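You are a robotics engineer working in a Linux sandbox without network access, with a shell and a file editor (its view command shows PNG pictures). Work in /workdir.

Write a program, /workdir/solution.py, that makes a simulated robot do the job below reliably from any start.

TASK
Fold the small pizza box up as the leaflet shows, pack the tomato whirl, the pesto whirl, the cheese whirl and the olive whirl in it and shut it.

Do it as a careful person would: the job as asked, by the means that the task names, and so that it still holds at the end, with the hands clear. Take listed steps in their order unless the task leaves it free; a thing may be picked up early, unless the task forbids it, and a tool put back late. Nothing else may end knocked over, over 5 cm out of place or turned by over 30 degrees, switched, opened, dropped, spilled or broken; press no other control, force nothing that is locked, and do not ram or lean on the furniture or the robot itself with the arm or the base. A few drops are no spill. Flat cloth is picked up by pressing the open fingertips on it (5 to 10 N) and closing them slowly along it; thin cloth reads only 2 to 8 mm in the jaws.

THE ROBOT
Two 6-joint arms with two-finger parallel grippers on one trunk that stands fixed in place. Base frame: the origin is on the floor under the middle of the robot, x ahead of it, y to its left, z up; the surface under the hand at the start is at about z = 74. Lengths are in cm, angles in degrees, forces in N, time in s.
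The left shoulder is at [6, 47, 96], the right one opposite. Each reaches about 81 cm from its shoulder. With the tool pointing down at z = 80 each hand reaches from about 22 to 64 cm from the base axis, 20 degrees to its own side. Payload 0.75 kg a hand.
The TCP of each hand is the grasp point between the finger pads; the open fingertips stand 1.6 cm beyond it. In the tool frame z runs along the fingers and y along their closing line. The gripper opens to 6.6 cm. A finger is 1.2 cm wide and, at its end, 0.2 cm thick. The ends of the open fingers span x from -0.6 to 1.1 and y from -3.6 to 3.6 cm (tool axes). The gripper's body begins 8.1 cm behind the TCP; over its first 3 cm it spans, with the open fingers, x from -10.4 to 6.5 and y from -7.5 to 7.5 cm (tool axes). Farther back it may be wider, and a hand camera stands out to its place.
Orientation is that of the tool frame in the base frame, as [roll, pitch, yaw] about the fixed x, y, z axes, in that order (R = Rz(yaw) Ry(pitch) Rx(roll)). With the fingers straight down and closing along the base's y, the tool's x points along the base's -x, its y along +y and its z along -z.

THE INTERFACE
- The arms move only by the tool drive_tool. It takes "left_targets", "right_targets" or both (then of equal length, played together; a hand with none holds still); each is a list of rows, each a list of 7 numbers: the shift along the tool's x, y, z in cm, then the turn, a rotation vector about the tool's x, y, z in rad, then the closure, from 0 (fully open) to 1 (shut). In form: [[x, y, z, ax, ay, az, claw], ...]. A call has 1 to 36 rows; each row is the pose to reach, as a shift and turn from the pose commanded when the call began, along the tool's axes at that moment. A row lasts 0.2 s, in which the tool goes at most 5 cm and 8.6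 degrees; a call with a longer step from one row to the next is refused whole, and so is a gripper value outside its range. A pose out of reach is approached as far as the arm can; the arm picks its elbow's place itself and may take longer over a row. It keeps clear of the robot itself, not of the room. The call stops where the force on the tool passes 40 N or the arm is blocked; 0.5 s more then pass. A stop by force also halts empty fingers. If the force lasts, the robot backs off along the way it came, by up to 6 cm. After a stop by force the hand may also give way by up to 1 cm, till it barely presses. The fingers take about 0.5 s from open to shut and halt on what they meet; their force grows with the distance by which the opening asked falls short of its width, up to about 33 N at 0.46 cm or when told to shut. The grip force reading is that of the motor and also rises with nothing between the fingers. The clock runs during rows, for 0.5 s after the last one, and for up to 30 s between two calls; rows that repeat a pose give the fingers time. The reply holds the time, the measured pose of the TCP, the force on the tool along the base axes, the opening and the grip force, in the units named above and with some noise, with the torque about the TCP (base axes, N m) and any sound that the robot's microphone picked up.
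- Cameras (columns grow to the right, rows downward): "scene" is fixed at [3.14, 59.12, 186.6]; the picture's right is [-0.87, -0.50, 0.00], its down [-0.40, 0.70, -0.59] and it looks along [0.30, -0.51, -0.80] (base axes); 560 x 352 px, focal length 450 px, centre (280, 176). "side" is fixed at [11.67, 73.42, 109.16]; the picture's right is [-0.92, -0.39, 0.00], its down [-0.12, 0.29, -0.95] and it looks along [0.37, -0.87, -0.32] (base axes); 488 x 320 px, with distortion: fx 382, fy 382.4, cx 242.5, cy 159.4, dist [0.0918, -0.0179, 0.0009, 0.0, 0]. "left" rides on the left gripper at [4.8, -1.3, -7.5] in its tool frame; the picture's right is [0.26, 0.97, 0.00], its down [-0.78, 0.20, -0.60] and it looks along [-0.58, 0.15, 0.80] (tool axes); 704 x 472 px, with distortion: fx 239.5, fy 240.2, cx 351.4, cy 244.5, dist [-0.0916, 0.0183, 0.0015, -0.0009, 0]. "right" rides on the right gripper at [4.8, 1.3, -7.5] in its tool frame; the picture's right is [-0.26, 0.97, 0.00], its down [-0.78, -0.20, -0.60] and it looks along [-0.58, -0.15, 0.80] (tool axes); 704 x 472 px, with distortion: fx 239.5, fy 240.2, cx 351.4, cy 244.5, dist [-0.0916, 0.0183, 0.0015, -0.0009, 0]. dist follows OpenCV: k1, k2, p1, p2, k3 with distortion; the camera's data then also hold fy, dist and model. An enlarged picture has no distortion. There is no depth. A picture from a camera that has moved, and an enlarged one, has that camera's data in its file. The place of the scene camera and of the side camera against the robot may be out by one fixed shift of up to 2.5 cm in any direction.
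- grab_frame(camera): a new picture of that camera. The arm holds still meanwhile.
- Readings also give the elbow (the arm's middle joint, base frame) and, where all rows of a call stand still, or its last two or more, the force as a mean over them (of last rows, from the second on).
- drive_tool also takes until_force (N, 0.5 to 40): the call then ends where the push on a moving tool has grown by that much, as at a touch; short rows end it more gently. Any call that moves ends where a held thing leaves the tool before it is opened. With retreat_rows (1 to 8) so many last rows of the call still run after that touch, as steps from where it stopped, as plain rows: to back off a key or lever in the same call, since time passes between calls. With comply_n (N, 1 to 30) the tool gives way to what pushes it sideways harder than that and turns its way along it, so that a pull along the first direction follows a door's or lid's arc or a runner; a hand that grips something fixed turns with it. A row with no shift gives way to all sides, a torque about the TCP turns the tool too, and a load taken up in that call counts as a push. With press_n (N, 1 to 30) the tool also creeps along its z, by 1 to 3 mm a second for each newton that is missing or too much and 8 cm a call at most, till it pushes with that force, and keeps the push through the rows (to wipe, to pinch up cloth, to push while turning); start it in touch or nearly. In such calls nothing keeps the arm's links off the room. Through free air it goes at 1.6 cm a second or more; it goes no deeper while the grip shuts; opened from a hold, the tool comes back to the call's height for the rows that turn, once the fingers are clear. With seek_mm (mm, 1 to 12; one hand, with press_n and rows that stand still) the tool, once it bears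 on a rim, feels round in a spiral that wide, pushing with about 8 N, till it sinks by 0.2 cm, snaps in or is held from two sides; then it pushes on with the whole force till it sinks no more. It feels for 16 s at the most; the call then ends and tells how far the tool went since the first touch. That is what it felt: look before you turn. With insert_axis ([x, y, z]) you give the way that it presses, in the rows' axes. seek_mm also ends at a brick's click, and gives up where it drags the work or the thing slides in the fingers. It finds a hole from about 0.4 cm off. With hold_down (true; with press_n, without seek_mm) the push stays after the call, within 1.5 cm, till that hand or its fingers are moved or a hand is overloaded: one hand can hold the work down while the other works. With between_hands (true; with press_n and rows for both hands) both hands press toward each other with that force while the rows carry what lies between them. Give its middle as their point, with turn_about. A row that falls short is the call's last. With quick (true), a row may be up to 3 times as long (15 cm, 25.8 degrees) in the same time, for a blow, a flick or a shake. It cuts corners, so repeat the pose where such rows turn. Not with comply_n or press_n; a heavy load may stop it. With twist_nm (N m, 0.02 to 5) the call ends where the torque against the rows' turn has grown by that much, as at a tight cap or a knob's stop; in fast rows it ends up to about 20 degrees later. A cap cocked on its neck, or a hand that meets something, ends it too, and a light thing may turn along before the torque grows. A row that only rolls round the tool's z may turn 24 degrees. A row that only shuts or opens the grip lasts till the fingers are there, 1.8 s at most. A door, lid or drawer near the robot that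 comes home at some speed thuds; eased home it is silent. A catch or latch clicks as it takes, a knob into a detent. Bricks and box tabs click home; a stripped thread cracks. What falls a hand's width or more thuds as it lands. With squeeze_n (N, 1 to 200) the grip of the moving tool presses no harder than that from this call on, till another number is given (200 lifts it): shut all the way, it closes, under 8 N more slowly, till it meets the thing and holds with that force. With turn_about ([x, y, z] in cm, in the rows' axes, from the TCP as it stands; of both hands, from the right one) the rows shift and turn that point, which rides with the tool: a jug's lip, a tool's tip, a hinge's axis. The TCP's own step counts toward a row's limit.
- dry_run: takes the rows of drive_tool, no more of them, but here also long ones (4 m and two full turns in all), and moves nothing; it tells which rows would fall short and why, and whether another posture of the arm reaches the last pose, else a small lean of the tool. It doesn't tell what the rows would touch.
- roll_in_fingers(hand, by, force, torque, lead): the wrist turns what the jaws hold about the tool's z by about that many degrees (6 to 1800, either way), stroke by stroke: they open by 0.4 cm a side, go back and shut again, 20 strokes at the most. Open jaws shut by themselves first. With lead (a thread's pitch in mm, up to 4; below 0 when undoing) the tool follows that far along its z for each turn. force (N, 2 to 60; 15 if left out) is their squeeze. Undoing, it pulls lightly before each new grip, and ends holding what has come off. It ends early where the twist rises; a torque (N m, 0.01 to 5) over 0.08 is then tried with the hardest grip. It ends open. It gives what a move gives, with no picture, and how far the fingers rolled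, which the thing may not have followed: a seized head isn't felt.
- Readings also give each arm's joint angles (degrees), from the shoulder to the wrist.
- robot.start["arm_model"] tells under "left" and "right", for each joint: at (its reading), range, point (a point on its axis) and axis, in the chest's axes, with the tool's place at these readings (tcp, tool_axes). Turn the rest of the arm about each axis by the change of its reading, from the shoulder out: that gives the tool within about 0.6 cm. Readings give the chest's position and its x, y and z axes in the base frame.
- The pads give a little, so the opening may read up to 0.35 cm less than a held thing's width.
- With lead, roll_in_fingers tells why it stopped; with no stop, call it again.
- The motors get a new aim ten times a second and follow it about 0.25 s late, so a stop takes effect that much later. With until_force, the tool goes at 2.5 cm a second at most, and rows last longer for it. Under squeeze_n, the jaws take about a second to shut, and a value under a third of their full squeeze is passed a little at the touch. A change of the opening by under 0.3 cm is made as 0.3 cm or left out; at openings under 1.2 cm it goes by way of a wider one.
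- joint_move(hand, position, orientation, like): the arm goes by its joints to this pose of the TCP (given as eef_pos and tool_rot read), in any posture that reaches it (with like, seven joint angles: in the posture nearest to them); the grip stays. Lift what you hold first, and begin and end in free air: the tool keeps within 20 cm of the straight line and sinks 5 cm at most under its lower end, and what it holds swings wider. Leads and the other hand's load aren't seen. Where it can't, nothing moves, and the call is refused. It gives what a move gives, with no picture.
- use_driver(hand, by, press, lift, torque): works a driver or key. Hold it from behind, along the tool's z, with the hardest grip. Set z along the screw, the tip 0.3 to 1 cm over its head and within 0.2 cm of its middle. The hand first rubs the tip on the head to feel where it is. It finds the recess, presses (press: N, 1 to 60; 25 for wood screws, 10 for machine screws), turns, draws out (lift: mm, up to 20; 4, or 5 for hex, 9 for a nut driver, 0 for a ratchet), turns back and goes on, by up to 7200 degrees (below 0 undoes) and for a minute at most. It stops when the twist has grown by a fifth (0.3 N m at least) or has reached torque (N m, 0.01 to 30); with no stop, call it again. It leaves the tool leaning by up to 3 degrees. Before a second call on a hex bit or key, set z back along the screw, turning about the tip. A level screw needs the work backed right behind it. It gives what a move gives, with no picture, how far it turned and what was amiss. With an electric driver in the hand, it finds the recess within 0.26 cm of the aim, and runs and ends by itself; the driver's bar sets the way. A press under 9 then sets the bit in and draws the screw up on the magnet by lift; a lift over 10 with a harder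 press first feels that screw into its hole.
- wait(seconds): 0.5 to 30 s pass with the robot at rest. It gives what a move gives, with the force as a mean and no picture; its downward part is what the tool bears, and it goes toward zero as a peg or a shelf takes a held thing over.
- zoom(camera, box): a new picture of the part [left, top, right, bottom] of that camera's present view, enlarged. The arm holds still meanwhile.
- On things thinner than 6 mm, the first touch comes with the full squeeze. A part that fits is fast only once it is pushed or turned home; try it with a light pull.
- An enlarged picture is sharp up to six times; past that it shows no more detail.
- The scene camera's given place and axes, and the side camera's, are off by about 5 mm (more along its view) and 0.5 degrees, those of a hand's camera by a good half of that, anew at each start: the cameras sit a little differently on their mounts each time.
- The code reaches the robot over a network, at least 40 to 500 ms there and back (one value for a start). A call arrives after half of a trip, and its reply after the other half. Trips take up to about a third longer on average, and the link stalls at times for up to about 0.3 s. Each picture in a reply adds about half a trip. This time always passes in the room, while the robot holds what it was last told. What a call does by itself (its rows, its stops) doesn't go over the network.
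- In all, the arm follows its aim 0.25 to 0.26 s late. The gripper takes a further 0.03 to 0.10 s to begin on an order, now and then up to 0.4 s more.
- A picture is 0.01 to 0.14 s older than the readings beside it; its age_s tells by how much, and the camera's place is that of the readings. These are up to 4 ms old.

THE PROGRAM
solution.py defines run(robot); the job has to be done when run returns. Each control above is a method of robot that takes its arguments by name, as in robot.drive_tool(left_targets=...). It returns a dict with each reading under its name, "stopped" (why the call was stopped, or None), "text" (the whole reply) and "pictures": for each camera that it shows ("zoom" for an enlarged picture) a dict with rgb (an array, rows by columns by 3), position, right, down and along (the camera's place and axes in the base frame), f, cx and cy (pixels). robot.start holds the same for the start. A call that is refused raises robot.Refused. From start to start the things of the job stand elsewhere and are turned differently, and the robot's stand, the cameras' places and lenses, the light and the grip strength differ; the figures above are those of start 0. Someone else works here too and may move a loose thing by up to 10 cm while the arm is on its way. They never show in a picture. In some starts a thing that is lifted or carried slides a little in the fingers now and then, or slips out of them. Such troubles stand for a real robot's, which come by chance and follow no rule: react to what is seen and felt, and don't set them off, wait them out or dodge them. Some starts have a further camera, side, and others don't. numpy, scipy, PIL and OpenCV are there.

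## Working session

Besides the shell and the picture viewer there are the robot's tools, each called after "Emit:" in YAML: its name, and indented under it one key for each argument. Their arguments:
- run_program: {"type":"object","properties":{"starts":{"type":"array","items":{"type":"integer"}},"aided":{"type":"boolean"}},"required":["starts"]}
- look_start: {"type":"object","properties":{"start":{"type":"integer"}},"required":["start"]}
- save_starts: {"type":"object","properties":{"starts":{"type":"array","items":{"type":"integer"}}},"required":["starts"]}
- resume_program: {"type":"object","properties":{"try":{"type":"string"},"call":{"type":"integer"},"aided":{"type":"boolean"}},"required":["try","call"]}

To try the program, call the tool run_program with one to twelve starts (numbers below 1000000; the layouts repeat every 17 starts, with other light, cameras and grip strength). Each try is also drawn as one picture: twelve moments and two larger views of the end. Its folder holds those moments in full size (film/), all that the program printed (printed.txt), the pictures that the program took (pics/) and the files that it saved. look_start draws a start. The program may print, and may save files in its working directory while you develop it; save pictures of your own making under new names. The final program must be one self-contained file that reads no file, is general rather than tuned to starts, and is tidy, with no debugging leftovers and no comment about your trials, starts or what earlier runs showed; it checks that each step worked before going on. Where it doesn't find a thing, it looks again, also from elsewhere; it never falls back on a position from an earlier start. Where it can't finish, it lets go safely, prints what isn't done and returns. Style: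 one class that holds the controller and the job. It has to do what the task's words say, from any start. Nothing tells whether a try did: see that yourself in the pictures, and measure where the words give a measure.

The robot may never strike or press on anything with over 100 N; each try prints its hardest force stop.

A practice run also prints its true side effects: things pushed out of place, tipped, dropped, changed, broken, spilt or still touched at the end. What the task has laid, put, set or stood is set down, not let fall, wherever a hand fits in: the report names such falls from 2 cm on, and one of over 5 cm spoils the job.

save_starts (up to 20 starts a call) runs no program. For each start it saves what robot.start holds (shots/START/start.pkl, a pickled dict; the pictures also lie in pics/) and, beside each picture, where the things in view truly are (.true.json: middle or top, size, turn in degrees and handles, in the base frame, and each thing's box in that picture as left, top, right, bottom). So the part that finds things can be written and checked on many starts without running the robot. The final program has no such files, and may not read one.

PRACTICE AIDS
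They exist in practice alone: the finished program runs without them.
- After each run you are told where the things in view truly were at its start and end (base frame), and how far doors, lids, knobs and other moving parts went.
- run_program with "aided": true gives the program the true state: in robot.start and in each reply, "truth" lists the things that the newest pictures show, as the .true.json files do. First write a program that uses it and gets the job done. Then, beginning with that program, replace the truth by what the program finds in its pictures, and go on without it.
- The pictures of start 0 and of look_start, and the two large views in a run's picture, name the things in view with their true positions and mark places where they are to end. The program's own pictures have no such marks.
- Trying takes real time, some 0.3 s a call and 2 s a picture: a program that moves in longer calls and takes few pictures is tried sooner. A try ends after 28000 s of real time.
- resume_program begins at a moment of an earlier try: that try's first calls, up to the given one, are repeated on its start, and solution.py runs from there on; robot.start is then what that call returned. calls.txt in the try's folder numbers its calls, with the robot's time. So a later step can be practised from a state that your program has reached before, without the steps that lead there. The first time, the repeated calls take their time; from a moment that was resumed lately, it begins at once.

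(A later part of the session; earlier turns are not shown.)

```bash
cd /workdir && sed -n 420,620p p4_job.py; cat p5_pack.py
```

```text
        self.go("right", self.on_back_ears(5.15, 4.5, 10), step=0.4, hold=2)
        for goal in [*path[5:], self.astride((2.9, 1), (-0.9, 1.7), 3)]:
            self.go("left", goal, step=0.6, turn=3)
        for inside, roll in zip(np.linspace(2.6, 0.8, 7), np.linspace(11, 0, 7)):
            height = 1 + 0.15 * (2.6 - inside)
            width = (inside + 0.15) * np.cos(np.radians(roll)) + (5.25 - height) * np.sin(np.radians(roll))
            self.go("left", self.jaws(job, inside, roll, width, height, gap=width - 0.3), hold=2)
        self.go("left", self.goal(gap=0), hold=3, squeeze_n=8)
        if self.opening("left") < 1.3:
            self.move("left", self.jaws(job, 0.8, 0, 0.9, 1, 13, 0), hold=3)
        self.arms["left"].gap = self.opening("left")
        self.go("left", self.astride((1.8, 1.2), (-1, 1.2)), self.astride((2.3, 1.5), (-4.3, 1.5), rest=2),
                self.astride((2.3, 10), (-4.3, 10)), step=1.5, squeeze_n=200)

    def on_top(self, height, press=0.0):
        """The left hand's open fingertips on the top of the front wall."""
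        return self.goal(self.spot(0, -8.1, height), self.pointing(self.facing("left")), OPEN, -press * UP)

    def seat_tabs(self):
        """Press on the rolled wall till both tabs have clicked into their slots."""
        for most in (20, 24, 26):
            if self.angle("front") < 75:
                break
            self.settle("left", self.on_top(6.5))
            self.move("left", self.on_top(5.6), self.on_top(5.4, most / 2), self.on_top(5.4, most), step=0.4, hold=4)
            self.lift("left", 7)
            self.look("left", SHAPES[-2:])
            if self.clicks >= 2:
                return self.angle("front") > 75
        return False

    def roll_front(self):
        """Roll the strip over the front ears and press its tabs home."""
        if min(self.angle(f"{side} back ear") for side in SIDES) < 72:
            self.fold_ears("back")
        poses = [self.rolling(2.5, 42, 30, 13), self.astride((2.9, 1), (-0.9, 1.7)), self.on_top(5)]
        self.arrange((38, 17), left=poses, right=[self.on_back_ears(5, OPEN)])
        self.look_at_strip(SHAPES[3:])
        holding = self.angle("front") < 75
        if holding:
            self.hold_sides()
            self.look("left")
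            self.clicks = 0
            self.roll_strip()
            self.disturb(0.5, 2, 2)
            self.hover("left", lambda: self.on_top(12), SHAPES[-2:])
        seated = self.seat_tabs()
        if holding:
            self.go("right", self.on_back_ears(5.8, OPEN), self.on_back_ears(13, OPEN), step=1)
        if not seated:
            raise Stuck("the tabs aren't in their slots")
        for name in (*STRIP, "left side", "right side", "left front ear", "right front ear"):
            self.expect(name, 90, 1)
        self.disturb(0.3, 1)

    # ------------------------------------------------------------------ the back wall and the lid

    def by_wing(self, back, gap, above=0.0):
        """The right hand's jaws on the outer corner of the right wing, with the back wall this far up."""
        point = self.placed("right wing", (10.6, 26.3), {"back": back, "lid": 0, "right wing": 90})[0]
        return self.goal(point + above * UP, self.pointing(self.facing("right")), gap)

    def raise_lid(self):
        """Lift the lid by a wing, far enough to get behind it afterwards."""
        first = self.angle("back")
        self.settle("right", self.by_wing(first, 3.5, 3))
        self.go("right", self.by_wing(first, 3.5), step=1)
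        self.go("right", self.goal(gap=0), hold=4, squeeze_n=10)
        self.move("right", *[self.by_wing(back, 0) for back in np.linspace(first, 65, 13)], step=1.5, hold=1)
        self.go("right", *[self.by_wing(back, 0) for back in np.linspace(65, 25, 6)], self.by_wing(25, 3),
                self.goal(rest=2), self.by_wing(25, 3, 7), squeeze_n=200)
        self.expect("back", 19, 10)

    def on_lid(self, reach, back, lid, clear=0.0):
        """A place on the outside of the lid, as y and z in the box frame, at these angles."""
        point, turn = self.placed("lid", (0, 13.75 + reach), {"back": back, "lid": lid})
        return self.in_box(point - (CARD / 2 + clear) * turn[:, 2])[1:]

    def behind(self, y, z, lean, width=None):
        """The right hand's open jaws behind the lid, one above the other, placed by the upper fingertip."""
        width = np.clip(z - 4, 1.5, OPEN) if width is None else width
        return self.jaws(self.job("right", "back", (0, 8.65), -1), 8.65 - y, -lean, width, z)

    def under(self, back, lid, clear=0.0):
        """The right hand's upper finger under the lid's far edge, at these angles."""
        slant = np.radians(max(60, back + lid))
        return self.behind(*(self.on_lid(16.3, back, lid, clear) - 2.5 * np.array([np.cos(slant), np.sin(slant)])), 55)

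    def push_lid(self):
        """Push the sloping lid up by its far edge till the back wall is upright."""
        first, lid = self.angle("back"), self.angle("lid")
        y, z = self.on_lid(16.3, first, lid)
        self.travel("right", self.behind(y + 3, z + 4, 55), 0.2)
        self.go("right", self.behind(y + 2, z - 2, 55), self.under(first, lid, 1))
        self.go("right", *[self.under(back, lid) for back in np.linspace(first, 98, 11)], step=1.5, hold=1)

    def stand_back(self):
        """Crease the back wall, so that it stays half raised, while the left hand holds the base down."""
        poses = [self.by_wing(0, 0), self.by_wing(65, 0), self.under(19, 0), self.under(98, 0)]
        self.arrange((37, 9), left=[self.pinning("left", 2)], right=poses)
        self.pin("left", 2)
        for _ in range(3):
            self.hover("right", lambda: self.by_wing(self.angle("back"), OPEN, 8))
            if self.angle("back") > 12:
                break
            self.raise_lid()
            self.disturb(0.3, 1)
        else:
            raise Stuck("the lid doesn't come off the table")
        lid = self.angle("lid")
        self.push_lid()
        self.go("right", *[self.under(back, lid) for back in (85, 70, 55, 45, 30)], step=1.5)
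        tip = self.pose("right")[0]
        self.go("right", self.goal(tip + self.way(0, 5)), self.goal(tip + self.way(0, 6, 8)))
        self.lift("left")
        self.expect("back", 33, 8)
        self.expect("lid", lid, 4)
        self.disturb(0.3, 1)
        self.look("left")

    def over_hinge(self, lid, back_off=0.0):
        """The right hand with one fingertip on the lid and the other against the back wall."""
        y, z = self.on_lid(5.5, 90, lid)
        run, drop = 8.8 + back_off - y, z - 4.0
        return self.behind(y, z, np.degrees(np.arctan2(drop, run)), min(np.hypot(run, drop), OPEN))

    def lid_felt(self):
        """The lid's angle, were it against the right hand's fingertips with the back wall upright."""
        tip, frame = self.pose("right")
        tips = [self.in_box(tip + sign * self.opening("right") / 2 * frame[:, 1]) for sign in (1, -1)]
        return max([np.degrees(np.arctan2(8.65 - y, z - 5.25)) for _, y, z in tips if y < 7.5], default=0)

    def before(self, y, z, push=(0, 0), lean=48):
        """The left hand's open fingertips side by side, placed by their upper corners, pushing inward and down."""
        frame = self.pointing(self.yaw - 90, lean, self.yaw + 90)
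        return self.goal(self.spot(0, y, z) - 0.55 * frame[:, 0], frame, OPEN, self.way(0, push[0], -push[1]))

    def on_flap(self, lid, slant, clear=0.0, push=0.0):
        """The left hand on the flap, above the front wall, with the flap at this angle from straight up."""
        reach = min(self.on_lid(16.3, 90, lid)[1] - 6.9, 2.9)
        point, turn = self.placed("flap", (0, 30.05 + reach), {"back": 90, "lid": lid, "flap": slant - lid})
        return self.before(*self.in_box(point - (CARD / 2 + clear) * turn[:, 2])[1:], (push, 0))

    def look_at_lid(self, back, lid, doubt):
        self.expect("back", back, doubt / 3)
        self.expect("lid", lid, doubt)
        self.disturb(0.5, 2)
        self.travel("left", self.before(-12, 18, lean=60), 2)
        self.look("left")

    def lower_lid(self):
        """Tip the lid over till its wings are in the box, while the left hand keeps the box from sliding."""
        self.hover("left", lambda: self.before(-13, 12, lean=60))
        self.settle("left", self.before(-10.5, 4.3))
        self.go("left", self.before(-8.8, 4.3), step=0.7)
        self.push_lid()
        first = min(self.lid_felt(), 60)
        for reach, lid in ((11, 14), (9, 20), (7.5, 28), (6.3, 35), (5.5, 42)):
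            lid = max(lid, first)
            self.go("right", self.behind(*self.on_lid(reach, 90, lid), min(52, 82 - lid), OPEN), step=1)
        for lid, back_off in ((46, 1.0), (52, 0.5), (58, 0.3), (64, 0.2), (70, 0.1)):
            self.go("right", self.over_hinge(max(lid, first), back_off), step=0.7, turn=3)
        self.go("left", self.before(-13, 4.3), self.before(-14, 12))

    def tuck_flap(self):
        """Push the flap behind the front wall with the left hand while the right one takes the lid down."""
        aim = 70
        for _ in range(5):
            self.look_at_lid(89, self.lid_felt(), 7)
            first = self.angle("lid")
            if abs(first - 67) < 3.5:
                break
            aim += np.clip(67 - first, -8, 8)
            self.go("right", self.over_hinge(aim), step=0.5)
        else:
            raise Stuck("the wings don't go into the box")
        self.settle("left", self.on_flap(first, first + 50, 2))
        self.go("left", *[self.on_flap(first, slant, 0, 4 * (slant > 160)) for slant in np.linspace(first + 55, 184, 7)], step=0.7)
        for lid in np.linspace(first, 80, 6)[1:]:
            self.go("left", self.on_flap(lid, 183, 0, 4), step=0.5)
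            self.go("right", self.over_hinge(aim + 1.25 * (lid - first)), step=0.5)
        self.go("left", self.before(-10, 7.5), self.before(-10, 11), step=1.5)
        self.move("right", self.over_hinge(aim + 88 - first), step=0.5)
        self.go("left", self.before(-5, 11), self.before(-5, 6.5), step=1)
        self.move("left", self.before(-5, 6.2, (0, 10)), hold=3)
        self.lift("left")
        self.go("right", self.over_hinge(65, 2))
        self.lift("right")

    def shut(self):
        self.arrange((36, 7), left=[self.before(-8.8, 4.3), self.before(-5, 11)],
                     right=[self.under(33, 0), self.over_hinge(46), self.over_hinge(90)])
        self.lower_lid()
        self.tuck_flap()
        self.park("right")
        self.expect("flap", 85, 5)
        self.look_at_lid(85, 80, 20)
        if self.angle("back", "lid") < 174:
            raise Stuck("the lid has sprung open")
    # ------------------------------------------------------------------ packing

    def bearing(self, point):
        """The azimuth of a point from the right shoulder."""
        return np.degrees(np.arctan2(*(point - self.arms["right"].points[0])[1::-1]))

    def leaning(self, tip, toward, lean, gap=None):
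        """The hand leant toward an azimuth, with level jaws and its camera underneath."""
        return self.goal(tip, self.pointing(toward, lean, toward), gap)

    def lean_for(self, tip, toward):
        """The smallest lean at which the right hand reaches a point with room to spare."""
        for lean in range(0, 55, 5):
            wrist = tip - HAND * self.pointing(toward, lean, toward)[:, 2]
            if np.linalg.norm(wrist - self.arms["right"].points[1]) < REACH - 1:
                break
        return lean

    def clearance(self, goal):
        """How far the gripper's body stays from the box in a pose."""
        return np.linalg.norm((goal.tip + (BODY - TIP) @ goal.frame.T)[:, None] - self.outline(), axis=2).min()

    def is_packed(self, whirl):
        return np.abs(self.in_box(whirl.top)[:2]).max() < 7

    def loose_whirls(self, count):
        """Look from one place after another till this many whirls are seen outside the box."""
        found = []
        for x, y in ([] if self.tray is None else [self.tray[:2] - [3, 0]]) + [(40, -34), (50, -20), (46, -6), (32, -22)]:
            seen = self.whirls(self.overlook("right", x, y), (x + 4, y), 26)
            found += [whirl for whirl in seen if not self.is_packed(whirl)
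                      and all(np.linalg.norm(whirl.top - other.top) > 4.5 for other in found)]
            if len(found) >= count:
                break
        if not found:
            raise Stuck("no whirl is to be seen")
        return sorted(found, key=lambda whirl: -whirl.score)[:count]

    def packed_whirls(self):
        """Look into the box from above."""
        self.travel("right", self.leaning(self.spot(2, 2, 15), self.yaw + ENTRY, 15, OPEN), 2)
        view = self.take("right")
        if not self.locate(view):
            raise Stuck("the box isn't where it was expected")
        return [whirl for whirl in self.whirls(view, self.spot(0, 0), 10) if self.is_packed(whirl)]

    def carry(self, *goals, **options):
        return self.move("right", *goals, carrying=True, **options) and self.opening("right") > 4.2

    def pick(self, top, toward, lean):
        """Take up the whirl that was seen here. False if it isn't in the jaws afterwards."""
        for _ in range(4):
            self.travel("right", self.leaning(top + 6 * UP, toward, lean, OPEN), 0.4)
            seen = [whirl.top for whirl in self.whirls(self.take("right"), top, 12)]
            if not seen:
                return False
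            expected, top = top, min(seen, key=lambda point: np.linalg.norm(point - top))
            if np.linalg.norm(top - expected) > 4:
                return False
            if np.linalg.norm(top - expected) < 1.5:
                break
        grip = self.leaning(top - 1.6 * UP, toward, lean)
        self.settle("right", self.leaning(top + 1.2 * UP, toward, lean))
        self.go("right", grip, step=0.8)
        self.go("right", self.goal(gap=0), hold=7, squeeze_n=4)
        ring = np.array([self.rot(UP, angle) @ [WHIRL_RADIUS + 0.4, 0, 0] for angle in range(0, 360, 30)])
        self.arms["right"].held = np.vstack([ring + 1.9 * UP, ring - 0.9 * UP]) @ grip.frame + TIP
        return 4.4 < self.opening("right") < 5.7 and self.carry(self.goal(top + 2.6 * UP))

    def set_down(self, goal):
        """Lower the whirl in the jaws to this pose, let go and rise."""
        self.carry(self.goal(goal.tip + 1.6 * UP, goal.frame), goal, step=0.8, hold=1)
        self.arms["right"].gap = self.opening("right")
        self.go("right", self.goal(gap=6.1, rest=3), self.goal(goal.tip + 2.6 * UP), self.goal(goal.tip + 11 * UP, gap=OPEN),
                step=1.5)

    def put(self, place, lean):
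        """Carry the whirl in the jaws low round the lid, and set it down at a place in the box."""
        def at(x, y, height):
            return self.leaning(self.spot(x, y, height), self.yaw + ENTRY, lean)

        tip, frame = self.pose("right")
        (x, y, z), wide = self.in_box(tip), -16 - 7 * np.sin(np.radians(lean))
        corners = [(x, max(y, 39)), (wide, max(y, 39))] if y > 8 and x > -9 else [(wide, y)] if y > 8 else []
        path = [self.goal(tip, frame), *[at(*corner, z) for corner in corners]]
        path += [at(wide, 4, z), at(wide, 4, 7.5)] if corners else [at(x, y, 7.5)]
        if not self.carry(*path):
            return
        for _ in range(3):
            above = at(*place, 7.5)
            if not self.carry(above):
                return
            if not self.locate(self.take("right")):
                if self.carry(*path[::-1]):
                    self.set_down(self.goal(tip - 4.2 * UP, frame))
                raise Stuck("the box isn't where it was expected")
            if np.linalg.norm(at(*place, 7.5).tip - above.tip) < 1.5:
                break
        self.settle("right", at(*place, 6.5))
        self.set_down(at(*place, 0.9))
        self.disturb(0.3, 1)

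    def fetch(self, top, place):
        """Move a whirl to a place in the box, with the hand at the same lean at both ends."""
        entry, radial = self.yaw + ENTRY, self.bearing(top)
        lean = max(self.lean_for(self.spot(*place, 6.5), entry), self.lean_for(top + 3 * UP, radial))
        turns = [turn for turn in radial + np.arange(-90, 91, 15) if self.lean_for(top + 3 * UP, turn) <= lean]
        turn = max(turns, key=lambda turn: min(self.clearance(self.leaning(top - 1.6 * UP, turn, lean)), 6)
                   - abs(self.wrap(turn - entry)) / 60)
        try:
            if self.pick(top, turn, lean):
                self.put(place, lean)
        finally:
            self.arms["right"].held = None

    def pack(self):
        """Pack the tomato, the pesto, the cheese and the olive whirl, told apart by their colours."""
        order = {4: lambda whirl: -whirl.red, 3: lambda whirl: whirl.red + 0.4 * whirl.light}
        packed = []
        for _ in range(10):
            self.arrange((35, 5), right=[self.leaning(self.spot(*place, 6.5), self.yaw + ENTRY, 25) for place in PLACES])
            packed = self.packed_whirls()
            if len(packed) >= len(PLACES):
                return
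            room = [min([np.linalg.norm(self.in_box(whirl.top)[:2] - place) for whirl in packed] + [5]) for place in PLACES]
            loose = self.loose_whirls(len(PLACES) - len(packed))
            self.fetch(min(loose, key=order.get(len(loose), lambda whirl: -whirl.light)).top, PLACES[np.argmax(room)])
        raise Stuck(f"only {len(packed)} whirls are in the box")

    # ------------------------------------------------------------------ the job

    def steps_of_job(self):
        """Each step: what it does, how, and the creases that it may leave at any angle if it goes wrong."""
        def both(part):
            return [f"{side} {part}" for side in SIDES]

        return [("find the blank and the whirls", self.find_things, []),
                ("fold up the sides", self.fold_sides, both("side")),
                ("fold in the front ears", lambda: self.fold_ears("front"), both("front ear")),
                ("raise the front wall", self.stand_front, ["front"]),
                ("fold in the back ears", lambda: self.fold_ears("back"), both("back ear")),
                ("roll the front wall in", self.roll_front, ["front"] + both("side") + both("back ear")),
                ("square the back ears", self.square_ears, both("back ear")),
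                ("fold the wings", self.fold_wings, both("wing")),
                ("fold the flap", self.fold_flap, ["flap"]),
                ("raise the back wall", self.stand_back, ["back"]),
                ("pack the whirls", self.pack, []),
                ("shut the lid", self.shut, ["back", "lid", "flap"])]

    def withdraw(self):
        """Let go with both hands and take them away from the box."""
        for hand in HANDS:
            with suppress(Stuck, self.robot.Refused):
                self.back_off(hand)
        for hand in HANDS:
            with suppress(Stuck, self.robot.Refused):
                self.park(hand)

    def attempt(self, name, step, creases):
        """Do a step; after trouble let go, find the box again and go on from what is seen."""
        for retry in range(4):
            try:
                if retry:
                    for crease in creases:
                        self.expect(crease, self.angle(crease), 20)
                    self.disturb(2, 6, 2)
                    self.find_box(48, SHAPES if "front" in creases else ())
                step()
                return True
            except (Stuck, self.robot.Refused) as trouble:
                print(f"Trying to {name}: {trouble}.")
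                self.withdraw()
        return False

    def run(self):
        steps = self.steps_of_job()
        while steps and self.attempt(*steps[0]):
            steps.pop(0)
        self.withdraw()
        print("Not done: " + "; ".join(step[0] for step in steps) + "." if steps else "The box is packed and shut.")
```

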